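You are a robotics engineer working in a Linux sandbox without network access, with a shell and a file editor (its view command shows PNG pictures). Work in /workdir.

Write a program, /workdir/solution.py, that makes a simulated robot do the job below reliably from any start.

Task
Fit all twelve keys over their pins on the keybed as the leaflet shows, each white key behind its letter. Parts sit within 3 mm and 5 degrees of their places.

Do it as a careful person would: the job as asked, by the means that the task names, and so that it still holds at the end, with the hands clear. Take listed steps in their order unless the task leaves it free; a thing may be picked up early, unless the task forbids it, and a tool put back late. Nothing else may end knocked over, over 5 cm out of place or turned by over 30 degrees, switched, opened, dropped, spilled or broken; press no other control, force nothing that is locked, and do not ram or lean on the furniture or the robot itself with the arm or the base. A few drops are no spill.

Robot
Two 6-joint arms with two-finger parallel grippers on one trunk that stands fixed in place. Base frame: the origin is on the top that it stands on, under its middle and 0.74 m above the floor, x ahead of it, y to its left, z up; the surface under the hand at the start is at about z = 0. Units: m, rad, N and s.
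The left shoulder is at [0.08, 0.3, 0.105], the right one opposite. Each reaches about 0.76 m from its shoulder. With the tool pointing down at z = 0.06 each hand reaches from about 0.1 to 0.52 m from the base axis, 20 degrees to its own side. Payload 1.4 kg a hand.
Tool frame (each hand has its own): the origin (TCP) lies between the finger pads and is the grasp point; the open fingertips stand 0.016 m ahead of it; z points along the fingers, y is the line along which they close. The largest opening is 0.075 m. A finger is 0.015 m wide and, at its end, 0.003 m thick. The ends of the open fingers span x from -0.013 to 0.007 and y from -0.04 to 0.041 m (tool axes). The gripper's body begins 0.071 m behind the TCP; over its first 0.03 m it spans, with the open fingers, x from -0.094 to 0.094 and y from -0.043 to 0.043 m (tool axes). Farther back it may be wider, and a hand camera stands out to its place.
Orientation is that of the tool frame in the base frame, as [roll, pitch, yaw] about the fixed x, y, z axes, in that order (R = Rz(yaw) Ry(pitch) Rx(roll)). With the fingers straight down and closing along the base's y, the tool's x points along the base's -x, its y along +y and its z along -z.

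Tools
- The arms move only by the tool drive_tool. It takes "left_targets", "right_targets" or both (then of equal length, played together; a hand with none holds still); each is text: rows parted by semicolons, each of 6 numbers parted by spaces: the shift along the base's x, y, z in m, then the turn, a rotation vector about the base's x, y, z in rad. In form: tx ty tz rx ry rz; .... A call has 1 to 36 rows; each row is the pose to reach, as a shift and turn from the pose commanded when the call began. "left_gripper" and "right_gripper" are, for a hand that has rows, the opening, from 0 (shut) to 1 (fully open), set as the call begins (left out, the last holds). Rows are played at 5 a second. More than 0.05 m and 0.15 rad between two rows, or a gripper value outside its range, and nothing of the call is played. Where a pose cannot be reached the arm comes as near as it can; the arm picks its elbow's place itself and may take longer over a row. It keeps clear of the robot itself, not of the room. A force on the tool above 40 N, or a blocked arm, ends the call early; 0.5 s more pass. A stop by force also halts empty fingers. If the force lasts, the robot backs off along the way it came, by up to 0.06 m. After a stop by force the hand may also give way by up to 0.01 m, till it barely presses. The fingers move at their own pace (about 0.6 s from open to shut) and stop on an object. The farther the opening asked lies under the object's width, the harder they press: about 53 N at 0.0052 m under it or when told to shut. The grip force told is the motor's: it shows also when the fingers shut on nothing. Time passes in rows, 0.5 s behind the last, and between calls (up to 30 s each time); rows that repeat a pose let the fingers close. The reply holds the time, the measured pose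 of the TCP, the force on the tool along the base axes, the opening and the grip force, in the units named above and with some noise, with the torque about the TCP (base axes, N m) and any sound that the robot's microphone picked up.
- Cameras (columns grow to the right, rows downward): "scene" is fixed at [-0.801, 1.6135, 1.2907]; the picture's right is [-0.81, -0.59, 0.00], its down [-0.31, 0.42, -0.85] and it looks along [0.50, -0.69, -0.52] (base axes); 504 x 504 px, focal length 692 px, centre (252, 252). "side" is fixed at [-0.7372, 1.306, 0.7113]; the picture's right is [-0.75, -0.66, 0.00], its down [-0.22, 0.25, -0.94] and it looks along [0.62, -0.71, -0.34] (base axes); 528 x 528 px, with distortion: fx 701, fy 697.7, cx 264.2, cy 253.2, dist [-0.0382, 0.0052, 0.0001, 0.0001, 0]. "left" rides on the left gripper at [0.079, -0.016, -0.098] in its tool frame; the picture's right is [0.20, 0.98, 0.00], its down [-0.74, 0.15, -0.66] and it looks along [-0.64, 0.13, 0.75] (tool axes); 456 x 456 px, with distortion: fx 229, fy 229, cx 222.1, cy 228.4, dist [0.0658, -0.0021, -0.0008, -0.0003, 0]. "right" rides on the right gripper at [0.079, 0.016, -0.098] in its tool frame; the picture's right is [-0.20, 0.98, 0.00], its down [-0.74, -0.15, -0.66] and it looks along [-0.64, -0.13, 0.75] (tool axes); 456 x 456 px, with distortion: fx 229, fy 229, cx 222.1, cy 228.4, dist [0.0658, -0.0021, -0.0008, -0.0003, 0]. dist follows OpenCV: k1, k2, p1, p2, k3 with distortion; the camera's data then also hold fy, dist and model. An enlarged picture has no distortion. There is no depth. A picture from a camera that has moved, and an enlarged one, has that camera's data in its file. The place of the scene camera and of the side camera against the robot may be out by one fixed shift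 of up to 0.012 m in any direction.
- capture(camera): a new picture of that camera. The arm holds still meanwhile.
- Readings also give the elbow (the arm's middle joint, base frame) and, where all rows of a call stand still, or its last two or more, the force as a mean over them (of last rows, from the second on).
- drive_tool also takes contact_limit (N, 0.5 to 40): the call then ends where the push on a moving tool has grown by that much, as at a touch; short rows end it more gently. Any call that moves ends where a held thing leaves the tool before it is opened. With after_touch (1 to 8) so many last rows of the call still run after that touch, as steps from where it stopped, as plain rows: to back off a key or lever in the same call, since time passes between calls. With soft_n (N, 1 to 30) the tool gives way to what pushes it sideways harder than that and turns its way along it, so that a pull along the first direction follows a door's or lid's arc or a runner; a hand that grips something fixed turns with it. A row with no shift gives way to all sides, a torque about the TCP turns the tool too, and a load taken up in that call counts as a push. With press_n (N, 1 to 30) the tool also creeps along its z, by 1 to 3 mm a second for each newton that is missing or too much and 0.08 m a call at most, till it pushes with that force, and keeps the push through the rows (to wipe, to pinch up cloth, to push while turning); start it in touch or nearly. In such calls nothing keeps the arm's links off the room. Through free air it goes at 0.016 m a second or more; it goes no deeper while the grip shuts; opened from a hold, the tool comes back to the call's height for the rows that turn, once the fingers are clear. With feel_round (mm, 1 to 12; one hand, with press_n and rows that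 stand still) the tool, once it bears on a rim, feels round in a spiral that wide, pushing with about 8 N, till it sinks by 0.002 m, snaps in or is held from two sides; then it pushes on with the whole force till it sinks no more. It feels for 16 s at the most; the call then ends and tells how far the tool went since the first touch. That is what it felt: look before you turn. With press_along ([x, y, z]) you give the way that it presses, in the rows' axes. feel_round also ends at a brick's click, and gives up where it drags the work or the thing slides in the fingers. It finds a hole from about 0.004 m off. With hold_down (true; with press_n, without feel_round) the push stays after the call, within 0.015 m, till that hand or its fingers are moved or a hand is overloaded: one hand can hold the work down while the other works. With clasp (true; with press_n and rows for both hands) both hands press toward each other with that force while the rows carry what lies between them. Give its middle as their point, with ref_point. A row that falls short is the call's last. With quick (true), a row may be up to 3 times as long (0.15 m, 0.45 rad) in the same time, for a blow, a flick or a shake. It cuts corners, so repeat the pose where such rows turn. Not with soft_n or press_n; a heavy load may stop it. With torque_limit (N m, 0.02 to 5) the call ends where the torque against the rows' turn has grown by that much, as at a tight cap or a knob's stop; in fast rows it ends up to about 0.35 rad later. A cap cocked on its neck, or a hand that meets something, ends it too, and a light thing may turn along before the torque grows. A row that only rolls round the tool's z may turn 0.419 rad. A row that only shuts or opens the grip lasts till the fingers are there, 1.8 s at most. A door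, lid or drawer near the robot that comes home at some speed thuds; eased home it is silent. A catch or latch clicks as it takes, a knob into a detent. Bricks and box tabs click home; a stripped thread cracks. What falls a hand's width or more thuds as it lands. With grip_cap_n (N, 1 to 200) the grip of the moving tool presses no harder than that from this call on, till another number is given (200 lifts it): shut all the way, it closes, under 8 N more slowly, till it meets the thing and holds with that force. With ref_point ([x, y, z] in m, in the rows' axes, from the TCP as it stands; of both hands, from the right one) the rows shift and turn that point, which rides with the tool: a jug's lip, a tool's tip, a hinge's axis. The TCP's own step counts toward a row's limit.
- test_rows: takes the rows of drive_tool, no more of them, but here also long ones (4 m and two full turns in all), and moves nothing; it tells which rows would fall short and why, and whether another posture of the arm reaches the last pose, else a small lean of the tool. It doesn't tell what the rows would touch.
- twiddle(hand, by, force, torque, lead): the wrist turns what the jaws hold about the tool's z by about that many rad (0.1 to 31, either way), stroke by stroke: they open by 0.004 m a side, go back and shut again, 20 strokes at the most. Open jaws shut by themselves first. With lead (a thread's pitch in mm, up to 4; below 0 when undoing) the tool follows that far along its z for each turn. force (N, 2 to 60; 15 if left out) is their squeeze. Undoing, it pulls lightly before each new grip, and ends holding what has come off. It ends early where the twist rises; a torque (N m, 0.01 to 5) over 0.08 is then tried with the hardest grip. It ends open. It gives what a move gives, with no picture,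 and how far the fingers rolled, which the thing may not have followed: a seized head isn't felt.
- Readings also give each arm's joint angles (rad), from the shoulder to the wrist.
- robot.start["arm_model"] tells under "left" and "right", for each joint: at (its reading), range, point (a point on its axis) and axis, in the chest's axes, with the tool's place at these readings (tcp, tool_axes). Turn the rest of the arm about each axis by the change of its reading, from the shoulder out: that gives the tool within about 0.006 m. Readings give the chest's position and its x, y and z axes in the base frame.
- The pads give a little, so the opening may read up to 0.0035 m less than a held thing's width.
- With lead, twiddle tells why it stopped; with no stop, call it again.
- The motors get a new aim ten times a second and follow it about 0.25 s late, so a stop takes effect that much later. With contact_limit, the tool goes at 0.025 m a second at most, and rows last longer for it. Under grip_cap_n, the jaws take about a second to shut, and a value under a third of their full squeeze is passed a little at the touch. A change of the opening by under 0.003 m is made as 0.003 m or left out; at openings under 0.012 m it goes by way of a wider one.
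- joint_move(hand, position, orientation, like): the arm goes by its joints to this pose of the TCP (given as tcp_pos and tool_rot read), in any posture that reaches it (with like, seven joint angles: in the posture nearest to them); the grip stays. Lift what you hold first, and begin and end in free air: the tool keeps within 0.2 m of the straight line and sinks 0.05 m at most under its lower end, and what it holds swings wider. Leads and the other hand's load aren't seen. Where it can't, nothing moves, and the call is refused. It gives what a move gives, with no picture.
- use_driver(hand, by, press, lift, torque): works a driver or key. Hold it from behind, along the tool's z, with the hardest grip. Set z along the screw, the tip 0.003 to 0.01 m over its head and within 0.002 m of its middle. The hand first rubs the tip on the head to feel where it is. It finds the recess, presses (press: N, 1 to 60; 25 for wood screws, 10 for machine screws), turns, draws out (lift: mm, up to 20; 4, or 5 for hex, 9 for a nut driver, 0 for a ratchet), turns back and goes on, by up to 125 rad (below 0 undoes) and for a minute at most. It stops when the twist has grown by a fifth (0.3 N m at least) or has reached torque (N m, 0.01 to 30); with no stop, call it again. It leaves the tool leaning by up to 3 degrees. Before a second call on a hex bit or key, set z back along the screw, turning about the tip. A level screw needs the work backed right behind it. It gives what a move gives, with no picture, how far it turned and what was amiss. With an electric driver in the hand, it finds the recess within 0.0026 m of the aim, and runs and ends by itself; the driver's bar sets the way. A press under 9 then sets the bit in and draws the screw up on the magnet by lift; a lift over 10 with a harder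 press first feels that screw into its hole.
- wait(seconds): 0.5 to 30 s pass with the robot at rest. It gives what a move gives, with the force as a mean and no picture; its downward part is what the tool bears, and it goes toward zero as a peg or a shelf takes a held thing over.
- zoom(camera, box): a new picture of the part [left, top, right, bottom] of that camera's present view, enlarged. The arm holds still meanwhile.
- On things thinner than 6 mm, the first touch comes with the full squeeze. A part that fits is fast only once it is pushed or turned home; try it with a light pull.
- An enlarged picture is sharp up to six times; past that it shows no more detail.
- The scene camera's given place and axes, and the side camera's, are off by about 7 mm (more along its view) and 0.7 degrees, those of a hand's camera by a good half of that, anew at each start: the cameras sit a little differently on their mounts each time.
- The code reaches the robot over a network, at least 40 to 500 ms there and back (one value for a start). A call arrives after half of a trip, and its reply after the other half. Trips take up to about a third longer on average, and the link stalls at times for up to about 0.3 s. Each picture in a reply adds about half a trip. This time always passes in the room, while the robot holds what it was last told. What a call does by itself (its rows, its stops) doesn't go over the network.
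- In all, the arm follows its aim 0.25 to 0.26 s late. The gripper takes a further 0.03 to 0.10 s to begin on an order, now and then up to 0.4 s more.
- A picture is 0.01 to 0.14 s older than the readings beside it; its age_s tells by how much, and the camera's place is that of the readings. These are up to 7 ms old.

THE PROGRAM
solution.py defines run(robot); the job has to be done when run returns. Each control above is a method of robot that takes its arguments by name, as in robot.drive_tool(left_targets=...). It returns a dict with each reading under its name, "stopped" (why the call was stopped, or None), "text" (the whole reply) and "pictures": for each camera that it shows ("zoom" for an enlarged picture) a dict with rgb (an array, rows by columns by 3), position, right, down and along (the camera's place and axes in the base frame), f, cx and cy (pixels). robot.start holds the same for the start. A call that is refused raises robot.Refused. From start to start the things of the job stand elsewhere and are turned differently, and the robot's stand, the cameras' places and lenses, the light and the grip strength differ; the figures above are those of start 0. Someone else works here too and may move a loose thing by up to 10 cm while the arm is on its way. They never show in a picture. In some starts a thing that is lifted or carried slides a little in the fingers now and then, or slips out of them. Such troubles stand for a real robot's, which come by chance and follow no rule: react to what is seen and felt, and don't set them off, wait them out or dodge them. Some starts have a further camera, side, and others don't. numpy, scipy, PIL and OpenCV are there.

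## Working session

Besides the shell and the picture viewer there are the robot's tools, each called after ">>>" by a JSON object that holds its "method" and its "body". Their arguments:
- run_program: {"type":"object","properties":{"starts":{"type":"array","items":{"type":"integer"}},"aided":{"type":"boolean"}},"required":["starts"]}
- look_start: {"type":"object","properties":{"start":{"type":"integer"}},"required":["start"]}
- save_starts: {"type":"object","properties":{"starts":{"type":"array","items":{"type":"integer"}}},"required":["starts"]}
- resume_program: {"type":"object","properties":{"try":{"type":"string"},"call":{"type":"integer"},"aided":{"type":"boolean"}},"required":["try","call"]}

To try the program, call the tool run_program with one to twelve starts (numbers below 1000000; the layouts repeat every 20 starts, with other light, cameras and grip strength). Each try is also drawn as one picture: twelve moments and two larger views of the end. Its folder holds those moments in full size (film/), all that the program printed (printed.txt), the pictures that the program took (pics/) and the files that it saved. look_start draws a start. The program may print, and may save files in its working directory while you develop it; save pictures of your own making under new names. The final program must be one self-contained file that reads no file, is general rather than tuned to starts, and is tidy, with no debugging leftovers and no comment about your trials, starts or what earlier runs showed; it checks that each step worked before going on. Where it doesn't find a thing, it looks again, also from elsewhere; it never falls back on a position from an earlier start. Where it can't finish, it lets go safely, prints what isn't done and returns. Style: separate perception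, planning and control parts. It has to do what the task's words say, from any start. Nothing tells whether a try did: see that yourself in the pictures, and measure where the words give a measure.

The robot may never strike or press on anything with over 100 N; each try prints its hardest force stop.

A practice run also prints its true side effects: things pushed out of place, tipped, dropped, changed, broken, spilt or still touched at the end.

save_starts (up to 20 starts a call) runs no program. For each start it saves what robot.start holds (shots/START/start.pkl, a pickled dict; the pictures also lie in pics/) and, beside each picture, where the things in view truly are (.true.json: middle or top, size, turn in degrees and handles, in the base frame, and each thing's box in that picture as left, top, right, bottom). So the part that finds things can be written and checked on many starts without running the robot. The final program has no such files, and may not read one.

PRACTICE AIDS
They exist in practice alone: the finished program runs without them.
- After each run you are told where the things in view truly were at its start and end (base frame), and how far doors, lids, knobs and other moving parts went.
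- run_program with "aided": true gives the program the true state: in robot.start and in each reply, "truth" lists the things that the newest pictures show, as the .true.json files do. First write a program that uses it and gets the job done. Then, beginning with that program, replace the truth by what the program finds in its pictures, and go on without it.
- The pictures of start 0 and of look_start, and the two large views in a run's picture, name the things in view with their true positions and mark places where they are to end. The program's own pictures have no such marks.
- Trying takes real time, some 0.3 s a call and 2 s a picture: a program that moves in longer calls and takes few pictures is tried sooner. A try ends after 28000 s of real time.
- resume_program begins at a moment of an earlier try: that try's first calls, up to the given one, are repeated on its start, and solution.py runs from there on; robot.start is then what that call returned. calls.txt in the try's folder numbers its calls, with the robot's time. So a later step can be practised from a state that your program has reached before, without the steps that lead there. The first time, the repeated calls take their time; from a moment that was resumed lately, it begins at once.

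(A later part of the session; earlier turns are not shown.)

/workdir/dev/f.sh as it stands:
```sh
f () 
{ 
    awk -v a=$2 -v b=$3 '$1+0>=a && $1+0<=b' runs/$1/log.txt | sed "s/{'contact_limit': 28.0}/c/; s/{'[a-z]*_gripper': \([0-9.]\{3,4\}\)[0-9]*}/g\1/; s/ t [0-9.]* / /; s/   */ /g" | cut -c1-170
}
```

```bash
cd /workdir; ls; ls runs | tail -20; source dev/f.sh; f 024_start340 0 47 | cut -c1-260 | head -150
```

```text
__pycache__
build.sh
dev
exp
mont.py
pics
runs
shots
solution.py
src
start0
022_start221
022_start223
022_start224
022_start225
023_start221
023_start223
023_start226
023_start260
024_start301
024_start312
024_start313
024_start314
024_start315
024_start316
024_start317
024_start318
024_start319
024_start320
024_start321
024_start340
 0 ANCHOR left
 0 GO_AND_SEE left (320, np.int64(70)) 0.3
 1 drive r 6 (-86.5 -33.7 12.7 -0.3 -2.1 0.0) F (2 0 3) op 75.0 
 2 drive l 13 (-76.7 -226.7 5.8 -1.4 -7.5 -24.4) g0.0 F (-1 2 -1) op 0.0 
 3 look l 4.5s (0.5 0.3 0.0 -0.2 -0.0 -0.0) UNANCHORED EMPTY 
 3 GO_AND_SEE left (320, np.int64(0)) 0.3
 4 drive l 5 (0.4 -70.2 -0.0 -0.0 -0.1 -7.6) g0.0 F (-7 9 -4) op 0.0 
 5 look l 2.2s (0.3 -0.3 0.1 -0.2 -0.0 0.0) UNANCHORED EMPTY 
 5 GO_AND_SEE left (320, np.int64(150)) 0.3
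 6 drive l 9 (-0.4 149.9 -0.6 0.0 0.0 19.1) g0.0 F (3 -4 2) op 0.0 
 7 look l 3.7s (-0.1 -0.1 -0.2 -0.0 0.0 0.0) UNANCHORED EMPTY 
 7 GO_AND_SEE left (320, np.int64(-70)) 0.3
 8 drive l 12 (0.1 -219.8 0.6 -3.5 -7.3 -25.0) g0.0 F (-2 3 -1) op 0.0 
 9 look l 2.0s (0.2 0.1 0.1 -0.1 0.0 -0.0) UNANCHORED EMPTY 
 9 GO_AND_SEE left (260, np.int64(70)) 0.3
 10 drive l 9 (-60.2 139.4 -0.8 4.7 6.6 5.7) g0.0 F (1 -2 1) op 0.0 
 11 look l 2.1s (0.1 -0.0 -0.0 -0.1 0.0 -0.0) UNANCHORED EMPTY 
 11 GO_AND_SEE left (260, np.int64(0)) 0.3
 12 drive l 5 (-0.5 -69.6 0.6 -0.1 -0.0 -7.2) g0.0 F (-2 2 -1) op 0.0 
 13 look l 5.0s (0.1 -0.2 -0.2 -0.1 -0.0 0.0) UNANCHORED EMPTY 
 13 GO_AND_SEE left (260, np.int64(150)) 0.3
 14 drive l 9 (0.6 150.0 -0.5 0.2 0.1 19.5) g0.0 F (1 -2 1) op 0.0 
 15 look l 5.7s (0.5 0.1 -0.1 -0.1 0.1 -0.0) UNANCHORED EMPTY 
 15 GO_AND_SEE left (260, np.int64(-70)) 0.3
 16 drive l 12 (-0.0 -218.9 -0.0 -4.4 -6.8 -24.6) g0.0 F (3 -8 4) op 0.0 
 17 look l 1.9s (-0.9 -0.9 -0.5 -0.0 -0.0 -0.2) UNANCHORED EMPTY 
 17 GO_AND_SEE left (400, np.int64(70)) 0.3
 18 drive l 11 (139.7 138.7 -0.1 4.2 6.9 27.3) g0.0 F (-1 2 0) op 0.0 
 19 look l 4.9s (-63.6 -5.4 -3.0 1.2 -2.3 -3.1) ke:297/0.86 
 19 GO_AND_SEE left (381 63) -0.2
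 20 drive l 8 (42.3 3.3 -1.6 -6.1 -4.9 -27.9) g0.0 F (-3 1 -0) op 0.0 
 21 look l 2.2s (-1.4 -0.4 0.2 0.1 -0.3 0.1) ke:214/0.78 
 21 GO_AND_SEE left (429 22) 0.4
 22 drive l 9 (35.3 -28.8 -0.8 -3.0 -6.1 33.6) g0.0 F (-3 3 -2) op 0.0 
 23 look l 1.6s (0.2 0.7 0.1 -0.3 -0.0 0.0) ke:185/0.69 
 23 GO_AND_SEE left (437 -59) 0.0
 24 drive l 8 (-19.4 -51.0 0.1 -0.8 -0.5 -29.5) g0.0 F (-1 2 -1) op 0.0 
 25 look l 1.9s (0.5 1.5 -1.1 -0.0 0.1 -0.2) ke:103/0.70 
 25 GO_AND_SEE left (484 -130) 0.0
 26 drive l 3 (-21.5 -1.0 1.8 -0.0 0.1 -1.7) g0.0 F (3 -2 2) op 0.0 
 27 look l 14.4s (1.1 0.8 0.4 -0.2 0.5 -0.1) ke:117/0.60 +F:216/0.99 +bl:121/0.99 +bl:101/0.97 
 27 GO_AND_SEE left (405 -128) 0.0
 28 drive l 4 (-17.2 -49.7 1.8 -0.1 -0.6 -5.8) g0.0 F (-1 2 -0) op 0.0 
 29 look l 3.1s (-1.2 -0.0 -0.4 -0.1 0.2 -0.1) ke:98/0.88 F:221/0.99 bl:114/0.99 bl:99/0.99 
 29 GO_AND_SEE left (325 -125) 0.0
 30 drive l 4 (-48.8 -26.6 -0.2 0.1 -0.2 -6.7) g0.0 F (0 1 0) op 0.0 
 31 look l 3.8s (0.0 -0.5 -0.3 0.1 0.0 0.2) ke:25/0.75 F:197/0.99 bl:123/0.90 bl:107/0.99 
 31 GO_AND_SEE left (245 -122) 0.0
 32 drive l 5 (-58.1 -32.1 1.8 -0.2 -0.1 -8.5) g0.0 F (0 -0 -1) op 0.0 
 33 look l 8.6s (-0.0 -0.5 0.2 0.0 0.2 0.1) F:248/0.99 bl:117/0.85 bl:116/0.99 
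 33 ANCHOR right
 33 GO_AND_SEE right (392 113) 0.3
 34 drive l 24 (51.4 446.8 17.4 11.9 19.7 65.5) F (-2 -1 -1) op 0.0 
 35 drive r 22 (56.1 412.0 -15.0 6.6 -21.4 33.6) g0.0 F (-2 -2 -1) op 0.0 
 36 look r 7.1s (0.2 0.1 0.1 0.1 0.1 0.1) UNANCHORED EMPTY 
 36 GO_AND_SEE right (320, np.int64(-70)) 0.3
 37 drive r 9 (-47.7 -151.0 -0.6 -7.8 14.1 -9.4) g0.0 F (-5 -3 -3) op 0.0 
 38 look r 4.1s (-0.1 -0.2 0.2 0.1 0.0 -0.0) UNANCHORED EMPTY 
 38 GO_AND_SEE right (320, np.int64(0)) 0.3
 39 drive r 5 (0.8 69.4 1.0 0.1 0.0 7.5) g0.0 F (-2 -3 -2) op 0.0 
 40 look r 7.6s (0.2 -0.2 0.3 0.1 0.1 -0.1) UNANCHORED EMPTY 
 40 GO_AND_SEE right (320, np.int64(-150)) 0.3
 41 drive r 9 (0.1 -149.7 -0.6 -0.1 0.1 -19.0) g0.0 F (2 2 2) op 0.0 
 42 look r 1.4s (-0.4 -0.1 0.3 0.1 -0.0 -0.0) UNANCHORED EMPTY 
 42 GO_AND_SEE right (320, np.int64(70)) 0.3
 43 drive r 12 (0.4 219.5 -0.0 3.7 -7.4 24.9) g0.0 F (-1 -4 -2) op 0.0 
 44 look r 10.1s (278.6 182.1 -3.4 3.7 3.5 177.0) ke:526/0.98 bl:98/0.64 GONE ['F', 'black'] 
 44 GO_AND_SEE right (384 163) -0.2
 44 Traceback (most recent call last):
 File "solution.py", line 1911, in work
 try: _work(s)
 ~~~~~^^^
 File "solution.py", line 1805, in work
 self.survey()
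 ~~~~~~~~~~~^^
 File "solution.py", line 1682, in survey
 self.anchor(side)
 ~~~~~~~~~~~^^^^^^
 File "solution.py", line 1897, in g
 P(name.upper(), getattr(s, 'side', ''), *[x.side if isinstance(x, Arm) else x.name if isinstance(x, Seat) else x.kind + _f(x.centre, 0) if isinstance(x, Body) else _f(x[
 ~^^^^^^^^^^^^
 File "solution.py", line 1672, in anchor
 self.go_and_see(side, self.beside_keybed(x, sign * y), swing).look()
 ~~~~~~~~~~~~~~~^^^^^^^^^^^^^^^^^^^^^^^^^^^^^^^^^^^^^^^^^^^^^^
 File "solution.py", line 1897, in g
 P(name.upper(), getattr(s, 'side', ''), *[x.side if isinstance(x, Arm) else x.name if isinstance(x, Seat) else x.kind + _f(x.centre, 0) if isinstance(x, Body) else _f(x[
 ~^^^^^^^^^^^^
 File "solution.py", line 1654, in go_and_see
 arm.travel(viewpoint(arm.calibration, np.array(spot, float), SIDES[side] * swing, aside), opening=0)
 ~~~~~~~~~^^^^^^^^^^^^^^^^^^^^^^^^^^^^^^^^^^^^^^^^^^^^^^^^^^^^^^^^^^^^^^^^^^^^
 File "solution.py", line 1231, in viewpoint
 raise Setback("a place can't be looked at")
<run_path>.Setback: a place can't be looked at

 44 PRINT CRASH Setback("a place can't be looked at")
 44 PRINT Stopping early: a place can't be looked at.
 44 FINISH 
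 45 drive r 36 (-319.7 -201.8 15.9 -47.3 84.6 -142.4) F (-0 2 -0) op 0.0 ['row 25 (row 25: joint 6 at its end (1 is at the shoulder); short by 0.01 m and 0.052 rad)']
 46 drive r 36 (-125.8 -221.3 80.1 33.0 44.6 -57.8) F (1 2 -0) op 0.0 ['row 15 (row 15: joint 4 at its end (1 is at the shoulder); short by 0.02 m and 0.087 rad)']
 47 drive r 36 (-112.8 -48.3 -1.6 5.5 20.6 -31.3) F (11 6 1) op 0.0 ['row 17 (row 17: the arm would meet the other arm; short by 0.009 m and 0.052 rad)']
 47 PRINT Not done: the keys C, D, E, F, G, A, B, C sharp, D sharp, F sharp, G sharp, A sharp aren't fitted.
```

```bash
cd /workdir; wc -l src/*.py; cat src/a_base.py; cat src/e_job.py
```

```text
  303 src/a_base.py
  785 src/b_see.py
  256 src/c_plan.py
  279 src/d_control.py
  209 src/e_job.py
   89 src/z_debug.py
 1921 total
"""Fit the twelve keys of a piano kit over the pins of its keybed.

The hand cameras find the keybed and the keys by matching box models to the edges in their pictures. Every
such match also corrects the arm's own idea of where it is. A key is taken from above, aligned over its pins by
sight, lowered, let go and looked at again. A key that the placing hand can't reach is first laid down for it by
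the other hand.

Lengths are in mm and angles in rad. Poses are 4 x 4 matrices. The world frame has the base's axes and its z = 0
on top of the kit board. A twist is a shift followed by a rotation vector.
"""
from contextlib import suppress
from dataclasses import dataclass, field, replace
from functools import cache, cached_property
from itertools import cycle, islice, permutations, product

import cv2
import numpy as np
from scipy.linalg import block_diag
from scipy.optimize import least_squares
from scipy.spatial.transform import Rotation

# ======================================================================================================================
# Geometry
# ======================================================================================================================

DEG = np.pi / 180


def pose(shift=(0, 0, 0), turn=(0, 0, 0)):
    """The pose with this origin and this rotation, given as a vector or a matrix."""
    turn = np.array(turn, float)
    result = np.eye(4)
    result[:3, :3] = turn if turn.ndim == 2 else cv2.Rodrigues(turn)[0]
    result[:3, 3] = shift
    return result


def nearest_rotation(axes):
    return Rotation.from_matrix(np.transpose(axes)).as_matrix()


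def flat(x, y, yaw, z=0.0):
    return pose((x, y, z), (0, 0, yaw))


def inverse(frame):
    return pose(-frame[:3, :3].T @ frame[:3, 3], frame[:3, :3].T)


def apply(frame, points):
    return np.asarray(points, float) @ frame[:3, :3].T + frame[:3, 3]


def from_twist(twist):
    return pose(twist[:3], twist[3:])


def to_twist(frame):
    return np.r_[frame[:3, 3], Rotation.from_matrix(frame[:3, :3]).as_rotvec()]


def difference(goal, start):
    """The shift and the turn from one pose to another, both along the outer frame's axes."""
    return to_twist(pose(goal[:3, 3] - start[:3, 3], goal[:3, :3] @ start[:3, :3].T))


def moved(frame, step):
    return pose(frame[:3, 3] + step[:3], from_twist(step)[:3, :3] @ frame[:3, :3])


def raised(frame, height):
    return pose((0, 0, height)) @ frame


def between(start, goal, share):
    return moved(start, share * difference(goal, start))


def rolled(face):
    """The turn about x that brings a key's top (0), left (1), bottom (2) or right (3) face up."""
    return pose(turn=(face * np.pi / 2, 0, 0))


def heading(frame):
    return np.arctan2(frame[1, 0], frame[0, 0])


def adjoint(frame):
    """The matrix that takes a twist in this frame's axes to the outer frame's."""
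    turn = frame[:3, :3]
    return np.block([[turn, np.cross(frame[:3, 3], turn.T).T], [np.zeros((3, 3)), turn]])


def unit(vectors):
    return vectors / np.maximum(np.linalg.norm(vectors, axis=-1, keepdims=True), 1e-9)


def spread(shift, degrees):
    """The covariance of a twist whose parts are uncertain by so many mm and degrees."""
    return np.diag(np.r_[np.ones(3) * shift, np.ones(3) * degrees * DEG] ** 2)


def grid(low, high, spacing):
    """The middles of the cells, about this wide, that fill a box."""
    counts = [max(1, round((b - a) / spacing)) for a, b in zip(low, high)]
    axes = [a + (b - a) * (np.arange(n) + 0.5) / n for a, b, n in zip(low, high, counts)]
    return np.stack(np.meshgrid(*axes, indexing="ij"), -1).reshape(-1, len(axes))


def enter_blocks(normals, offsets, origins, directions):
    """For each ray and each block of six faces, how far along the ray it enters; infinite where it misses."""
    normals = normals.transpose(1, 2, 0)
    rates = directions @ normals
    meets = (offsets.T[:, None] - origins @ normals) / np.where(rates == 0, 1e-9, rates)
    near, far = np.where(rates < 0, meets, -np.inf).max(0), np.where(rates < 0, np.inf, meets).min(0)
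    return np.where((near < far) & (near > 0), near, np.inf)


class Chain:
    """An arm's kinematics as its readings tell them."""

    def __init__(self, start, side):
        model = start["arm_model"][side]
        self.used = [index for index, axis in enumerate(model["axis"]) if any(axis)]
        chest = pose(np.array(start["chest position"]) * 1000, nearest_rotation(start["chest axes"]))
        self.rest = np.array(model["at"])[self.used]
        self.limits = np.array(model["range"])[self.used]
        self.axes = unit(np.array(model["axis"])[self.used] @ chest[:3, :3].T)
        self.points = apply(chest, np.array(model["point"])[self.used] * 1000)
        self.rest_tool = chest @ pose(np.array(model["tcp"]) * 1000, nearest_rotation(model["tool_axes"]))
        # The elbow is kept a little bent.
        upper_arm, forearm = unit(np.cross(np.diff(self.points[1:4], axis=0), self.axes[2]))
        self.limits[2, 0] = self.rest[2] - np.arccos(upper_arm @ forearm) + 0.2

    def forward(self, angles):
        """The tool's pose, and its shift and turn for a unit turn of each joint."""
        frame, axes, points = np.eye(4), [], []
        for axis, point, angle in zip(self.axes, self.points, angles - self.rest):
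            axes.append(frame[:3, :3] @ axis)
            points.append(apply(frame, point))
            frame = frame @ pose(point, axis * angle) @ pose(-point)
        frame = frame @ self.rest_tool
        return frame, np.c_[np.cross(axes, frame[:3, 3] - np.array(points)), axes].T

    def solve(self, goal):
        """The joint angles, in the arm's usual posture, that put the tool at the goal; None if it is too far."""
        angles = self.rest.copy()
        wanted, present = goal[:2, 3] - self.points[0, :2], self.rest_tool[:2, 3] - self.points[0, :2]
        angles[0] += self.axes[0, 2] * (np.arctan2(*wanted[::-1]) - np.arctan2(*present[::-1]))
        for _ in range(20):
            frame, slopes = self.forward(angles)
            step = np.linalg.lstsq(slopes, difference(goal, frame), rcond=None)[0]
            if np.abs(step).max() < 1e-5:
                return angles
            angles += step * min(1.0, 0.5 / np.abs(step).max())
        return None

    def margin(self, angles):
        """How far the joints are from their ends."""
        return -1.0 if angles is None else min((angles - self.limits[:, 0]).min(), (self.limits[:, 1] - angles).min())


# ======================================================================================================================
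# The kit and the gripper
# ======================================================================================================================

BOARD, FELT, IVORY, SHADED_IVORY, WOOD, EBONY, UNSEEN, OTHER = range(8)
COLOURS = np.array([(65., 98, 150), (105, 44, 56), (200, 228, 252), (135, 155, 176), (130, 126, 100), (24, 30, 42)])
BOARD_THICKNESS = 12.0


class Block:
    """A painted box with rounded edges. Its top may be set in from its front, its rear and its sides."""

    def __init__(self, x, y, z, paint, radius=0.0, taper=(0, 0, 0)):
        self.paint, self.radius = paint, radius
        self.corners = np.array(list(product(x, y, z)), float).reshape(2, 2, 2, 3)
        inset = list(product((taper[0], -taper[1]), (taper[2], -taper[2])))
        self.corners[:, :, 1, :2] += np.reshape(inset, (2, 2, 2))
        faces = np.array([self.corners.take(end, axis) for axis, end in product(range(3), range(2))])
        normals = unit(np.cross(faces[:, 0, 1] - faces[:, 0, 0], faces[:, 1, 0] - faces[:, 0, 0]))
        self.normals = normals * np.array([1, -1, -1, 1, 1, -1])[:, None]
        self.offsets = (self.normals * faces[:, 0, 0]).sum(1)

    def core(self):
        """Points that fill the block, off its faces; none if it is only a coat."""
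        low, high = self.corners.min((0, 1, 2)) + 1.5, self.corners.max((0, 1, 2)) - 1.5
        return grid(low, high, 4.0) if (low < high).all() else np.empty((0, 3))

    def edges(self):
        """Points along the edges, each with its edge's direction and the normals of the two faces that meet there."""
        for axis, ends in product(range(3), product(range(2), repeat=2)):
            start, end = np.moveaxis(self.corners, axis, 2)[ends]
            normals = self.normals[2 * np.delete(range(3), axis) + ends]
            length = np.linalg.norm(end - start)
            count = round(length / np.clip(length / 8, 2.0, 4.0))
            for index in range(count):
                yield start + (end - start) * (index + 0.5) / count, unit(end - start), normals


class Shape:
    def __init__(self, blocks):
        self.corners = np.concatenate([block.corners.reshape(8, 3) for block in blocks])
        self.bounds = self.corners.min(0), self.corners.max(0)
        self.size = self.bounds[1] - self.bounds[0]
        self.centre = np.mean(self.bounds, 0)
        self.hull = Block(*np.transpose(self.bounds), OTHER)
        self.normals, self.offsets, self.paint, self.radius = (
            np.array([getattr(block, name) for block in blocks]) for name in ("normals", "offsets", "paint", "radius"))
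        self.core = np.concatenate([block.core() for block in blocks])
        edges = [(*edge, index) for index, block in enumerate(blocks) for edge in block.edges()]
        self.edge, self.tangent, self.edge_normals, self.edge_block = map(np.array, zip(*edges))

    def rest(self, face=0, front=0.0, rear=0.0):
        """The pose in which it lies along x over the origin, with this face up and its ends so high above the board."""
        turns = [pose(turn=(0, pitch * DEG, 0)) @ rolled(face) @ pose(-self.centre) for pitch in np.linspace(-6, 6, 49)]
        lowest = min((raised(turn, -apply(turn, self.corners)[:, 2].min()) for turn in turns),
                     key=lambda frame: apply(frame, self.centre)[2])
        return pose((0, 0, (front + rear) / 2), (0, (front - rear) / self.size[0], 0)) @ lowest

    def spine(self, count):
        """Points along the shape's length, halfway up."""
        return np.linspace(self.centre * (0, 1, 1), self.centre * (2, 1, 1), count)

    def cast(self, origins, directions):
        """How far along each ray the shape is met, and at which block."""
        distance, block = np.full(len(directions), np.inf), np.zeros(len(directions), int)
        near = np.isfinite(enter_blocks(self.hull.normals[None], self.hull.offsets[None], origins, directions)[:, 0])
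        entries = enter_blocks(self.normals, self.offsets, origins[near], directions[near])
        distance[near], block[near] = entries.min(1), entries.argmin(1)
        return distance, block


# A key's frame: the origin is under the middle of its front end, x points to its rear and z up.
TAIL_OFFSETS = {"C": 5.05, "D": 0.0, "E": -5.05, "F": 5.05, "G": 1.7, "A": -1.7, "B": -5.05}
BLACK = "black"
LETTER_AREA = (4.0, -9.5), (28.0, 9.5)


def white_key(offset):
    head, tail = (-11.2, 11.2), (offset - 6.1, offset + 6.1)
    return Shape([Block((0.01, 46.7), head, (19.1, 19.6), IVORY), Block((46.7, 134.8), tail, (19.1, 19.6), IVORY),
                  Block((0, 0.9), head, (0, 19.59), SHADED_IVORY), Block((0.9, 46.7), head, (0, 19.1), WOOD),
                  Block((46.7, 134.8), tail, (0, 19.1), WOOD), Block((134.8, 165), tail, (0, 18), WOOD, 0.2)])


KEY_SHAPES = {letter: white_key(offset) for letter, offset in TAIL_OFFSETS.items()}
KEY_SHAPES[BLACK] = Shape([Block((0.05, 86), (-5.43, 5.43), (17.5, 31.65), EBONY, 0.6, taper=(5.9, 0, 0.13)),
                           Block((0, 115.9), (-5.6, 5.6), (0, 18.15), WOOD)])

# The keybed's frame: the origin is under its middle, x points away from the lettered slip and z up.
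KEYBED_SHAPE = Shape([Block((-101.1, 101.1), (-104, 104), (1, 15.8), EBONY, 1.4),
                      Block((-101.1, 101.1), (84.7, 103.9), (15.8, 35.4), FELT, 2.3),
                      Block((-101.1, 101.1), (-103.9, -84.7), (15.8, 35.4), FELT, 2.3),
                      Block((-101.1, -79.1), (-84.7, 84.7), (15.8, 26.5), FELT, 0.3),
                      Block((91.6, 101.8), (-84.7, 84.7), (15.8, 34), FELT, 2.3),
                      Block((-64, -46.2), (-84.7, 84.7), (15.8, 21.85), FELT, 0.4),
                      Block((-20.9, -3.1), (-84.7, 84.7), (15.8, 21.85), FELT, 0.4),
                      Block((64.6, 82.4), (-84.7, 84.7), (15.8, 21.85), FELT, 0.4)])
# Where along a key it can be gripped; the usual place comes first and the one farthest to the rear last.
STATIONS = {kind: (45, 25, 62, 104) if kind == BLACK else (66, 88, 110, 18, 140) for kind in KEY_SHAPES}
PIN_LENGTH = 10.7
HOLES = {kind: np.array([(21.6, 0, 0), (150, offset, 0)]) for kind, offset in TAIL_OFFSETS.items()}
HOLES[BLACK] = np.array([(15.6, 0, 0), (101, 0, 0)])


def hole_errors(kind, frame, place):
    """From a key's two holes to where they are when it lies at the place, in the place's axes."""
    return HOLES[kind] - apply(inverse(place) @ frame, HOLES[kind])


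def height_over(kind, frame, place):
    return -hole_errors(kind, frame, place)[:, 2].min()


def is_over_pins(kind, frame, place):
    """Whether both pins of a place are in the holes of a key at this pose."""
    return (np.abs(hole_errors(kind, frame, place)) < (2, 2, PIN_LENGTH - 2)).all()


@dataclass(eq=False)
class Seat:
    name: str
    kind: str
    pose: np.ndarray


# In the leaflet's order: the white keys from C to B, then the black ones.
SEATS = [Seat(letter, letter, pose((-76.5, (3 - place) * 23.5, 22))) for place, letter in enumerate("CDEFGAB")]
SEATS += [Seat(letter + " sharp", BLACK, pose((-27.5, side, 22)))
          for letter, side in zip("CDFGA", (61.2, 32.8, -8.4, -35.25, -62.1))]

# The outline of the finger on the tool's +y side when shut, from its knuckle round the tip to its far edge.
FINGER = np.array([(5.6, 22.9, -47.9), (5.55, 7.7, -11.6), (5.4, 2.8, 16.1), (5.6, 0.1, 16.1), (-5.85, -0.1, 15.0),
                   (-53.3, 1.75, -31.7)])
FINGERTIP = 16.0
PALM = np.array(list(product((-94, -47, 0, 47, 94), (-43, 0, 43), (-68,))))
FULL_OPENING = 75.0
POINTING_DOWN = pose(turn=np.diag([-1.0, 1.0, -1.0]))




# ======================================================================================================================
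# The job
# ======================================================================================================================

SIDES = {"left": 1, "right": -1}


class Job:
    def __init__(self, robot):
        self.scene = Scene()
        self.arms = {side: Arm(robot, side, self.scene) for side in SIDES}
        self.stuck = []
        self.swings = cycle((0.0, 0.9, -0.9))  # each search of the whole board looks from another side

    def call(self, side):
        """The arm of this side, with the other one out of its way."""
        for arm in self.arms.values():
            if arm.side != side:
                arm.park()
        return self.arms[side]

    def nearest_side(self, spot):
        return min(self.arms, key=lambda side: np.linalg.norm(self.arms[side].chain.points[0, :2] - spot[:2]))

    def beside_keybed(self, x, y):
        return apply(self.scene.keybed.pose, (x, y, 0))[:2]

    def go_and_see(self, side, spot, swing=0.0, aside=0.0):
        """Take an arm to where its camera looks at a spot. A swing above 0 turns it toward its own side."""
        arm = self.call(side)
        arm.travel(viewpoint(arm.calibration, np.array(spot, float), SIDES[side] * swing, aside), opening=0)
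        return arm

    def check_mounts(self):
        """Where the fingers' outline isn't clear in the first picture, see them against other backgrounds."""
        for (side, arm), spot in product(self.arms.items(), ((260, 200), (320, 100), (400, 300))):
            if arm.mount_fit < 0.45:
                self.call(side).travel(viewpoint(arm.calibration, np.array(spot) * (1, SIDES[side])))
                arm.look_at_fingers()

    def anchor(self, side):
        """Calibrate an arm by finding the keybed and seeing it from several places."""
        sign, calibration = SIDES[side], self.arms[side].calibration
        spots = [self.beside_keybed(-50, 0)] if self.scene.keybed else []
        for spot in spots + list(product((320, 260, 400), sign * np.array([70, 0, 150, -70]))):
            self.go_and_see(side, spot, 0.3).look()
            if calibration.anchored:
                for x, y, swing in ((-40, 50, -0.2), (-90, 90, 0.4), (-100, 170, 0.0)):
                    self.go_and_see(side, self.beside_keybed(x, sign * y), swing).look()
            if calibration.anchored:
                return
        raise Setback(f"the {side} camera doesn't find the keybed")

    def survey(self):
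        """Have each hand look over the keys on its side of the keybed, and from elsewhere while some are missing."""
        for swing, (side, sign), x in product((0.0, 0.6), SIDES.items(), (-150, -70, 10, 90)):
            if not swing or len(self.scene.keys) < len(SEATS):
                if not self.arms[side].calibration.anchored:
                    self.anchor(side)
                self.go_and_see(side, self.beside_keybed(x, sign * 240), swing).look(templates=STANDING)

    def search(self, kind, views):
        """Take these (spot, swing, aside) views till one more key of this kind is found, however it lies."""
        missing = self.scene.missing(kind)
        for view in views:
            if not missing or self.scene.missing(kind) < missing:
                break
            others = [fallen(other)[:4] for other in KEY_SHAPES if other != kind and self.scene.missing(other)]
            self.go_and_see(self.nearest_side(view[0]), *view).look(templates=sum(others, STANDING + fallen(kind)))

    def check_seat(self, seat):
        """If most views show a key on the pins of a seat that was free, it has fallen there and counts as fitted."""
        key = Body(seat.kind, self.scene.place_of(seat), ON_PINS, seat)
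        self.scene.keys.append(key)
        try:
            views = list(self.views_of([key], key.centre))
        finally:
            self.scene.drop(key)
        if sum(seen.confirms(key) and is_over_pins(key.kind, seen.poses[key], key.pose) for seen in views) > 2:
            self.scene.keys.append(key)
            self.verify(key)

    def recover(self, kind, spot):
        """Look for a key that was last seen at a spot: first all round it, then on the free seats there."""
        missing, spots = self.scene.missing(kind), spot[:2] + np.array([(0, 0), (-60, 0), (60, 0)])
        self.search(kind, product(spots, (0.0, 0.8, -0.8), (60, -60)))
        gaps = {seat: np.linalg.norm((apply(self.scene.place_of(seat), KEY_SHAPES[kind].centre) - spot)[:2])
                for seat in self.unfilled(SEATS) if seat.kind == kind}
        for seat in sorted(gaps, key=gaps.get):
            if gaps[seat] < 30 and 0 < missing == self.scene.missing(kind):
                self.check_seat(seat)

    def get_ready(self):
        """Put right what a setback has left: a doubted calibration, a key still in a hand, a key lost from sight."""
        for side, arm in self.arms.items():
            if not arm.calibration.anchored:
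                self.anchor(side)
            if arm.load:
                self.call(side).put_away()
        while self.scene.last_seen:
            self.recover(*self.scene.last_seen.popitem())

    def find(self, seat):
        """The nearest loose key that belongs on this seat and isn't known to be stuck."""
        if not self.scene.loose(seat.kind):
            places, swing = product((240, -240, 130, -130, 350, -350, 0), (-10, -110, 90, -200)), next(self.swings)
            self.search(seat.kind, [(self.beside_keybed(x, y), swing) for y, x in places])
        keys = [key for key in self.scene.loose(seat.kind) if key not in self.stuck]
        return min(keys, key=lambda key: np.linalg.norm(key.centre - self.scene.place_of(seat)[:3, 3]), default=None)

    def advance(self, key, seat):
        """Bring a key one transfer nearer to its seat."""
        if is_over_pins(key.kind, key.pose, self.scene.place_of(seat)):
            self.scene.fit(key, seat)
            return self.verify(key)
        calibrations = {side: arm.calibration for side, arm in self.arms.items()}
        transfer = Planner(self.scene, calibrations, key, seat).next_transfer()
        arm = self.call(transfer.side)
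        arm.pick(key, transfer.grasp)
        if transfer.taker:
            arm.hand_over(transfer.goal, self.arms[transfer.taker.side], transfer.taker.grasp)
        elif transfer.is_stopover:
            arm.lay_down(transfer.goal)
        else:
            arm.insert(seat)
            if not is_home(arm.look([key]), key):
                self.verify(key)

    def views_of(self, keys, spot):
        """Matches of keys on the keybed, as one hand after the other sees them from aside."""
        for swing, side in product((-0.5, 0.1), SIDES):
            yield self.go_and_see(side, spot, swing).look(keys)

    def verify(self, key, may_press=True):
        """Look closely at a key that may not be home. Press it if it is just high; count it as loose if it is off."""
        views = []
        for seen in self.views_of([key], key.centre):
            if is_home(seen, key):
                return
            if seen.shows(key):
                views.append(seen)
        if not views:
            raise Setback("the key can't be seen")
        seen = max(views, key=lambda seen: seen.support[key])
        if may_press and seen.confirms(key) and is_over_pins(key.kind, seen.poses[key], key.pose):
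            self.call(self.nearest_side(key.centre)).press(key)
            return self.verify(key, False)
        key.pose, key.slack, key.seat = seen.poses[key], ASKEW, None
        if not seen.confirms(key, 0.8):
            self.scene.lose(key)
        raise Setback("the key doesn't sit on its pins")

    def fill(self, seat):
        for _ in range(12):
            try:
                self.get_ready()
                key = None if self.scene.occupant(seat) else self.find(seat)
                if not key:
                    return
                self.advance(key, seat)
            except Setback as setback:
                print(f"Key {seat.name}: {setback}.")
                if isinstance(setback, Stuck):
                    self.stuck.append(key)

    def inspect(self):
        """Look over all keys on the keybed once more, and closely at those that seem to be off."""
        keys = [key for key in self.scene.keys if key.seat]
        views = list(islice(self.views_of(keys, self.scene.keybed.centre), 2))
        for key in keys:
            verdicts = [is_home(seen, key) for seen in views if seen.shows(key)]
            if not verdicts or not all(verdicts):
                with suppress(Setback):
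                    self.verify(key)

    def unfilled(self, seats):
        return [seat for seat in seats if not self.scene.occupant(seat)]

    def work(self):
        """The white keys come first. Keys that give trouble are found afresh and tried again after the others."""
        self.check_mounts()
        self.survey()
        for seats in [[seat for seat in SEATS if seat.kind != BLACK]] * 2 + [SEATS] * 2:
            if self.unfilled(seats):
                while self.stuck:
                    self.scene.lose(self.stuck.pop())
                for seat in self.unfilled(seats):
                    self.fill(seat)
                self.inspect()

    def finish(self):
        """Empty the hands, take them away and tell what is left to do."""
        for side, arm in self.arms.items():
            for _ in range(3):
                with suppress(Setback):
                    if arm.load:
                        self.call(side).put_away()
                    arm.park()
        missing = ", ".join(seat.name for seat in self.unfilled(SEATS))
        print(f"Not done: the keys {missing} aren't fitted." if missing else "All twelve keys are fitted.")


def run(robot):
    job = Job(robot)
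    try:
        job.work()
    except Exception as error:
        print(f"Stopping early: {error}.")
    job.finish()
```

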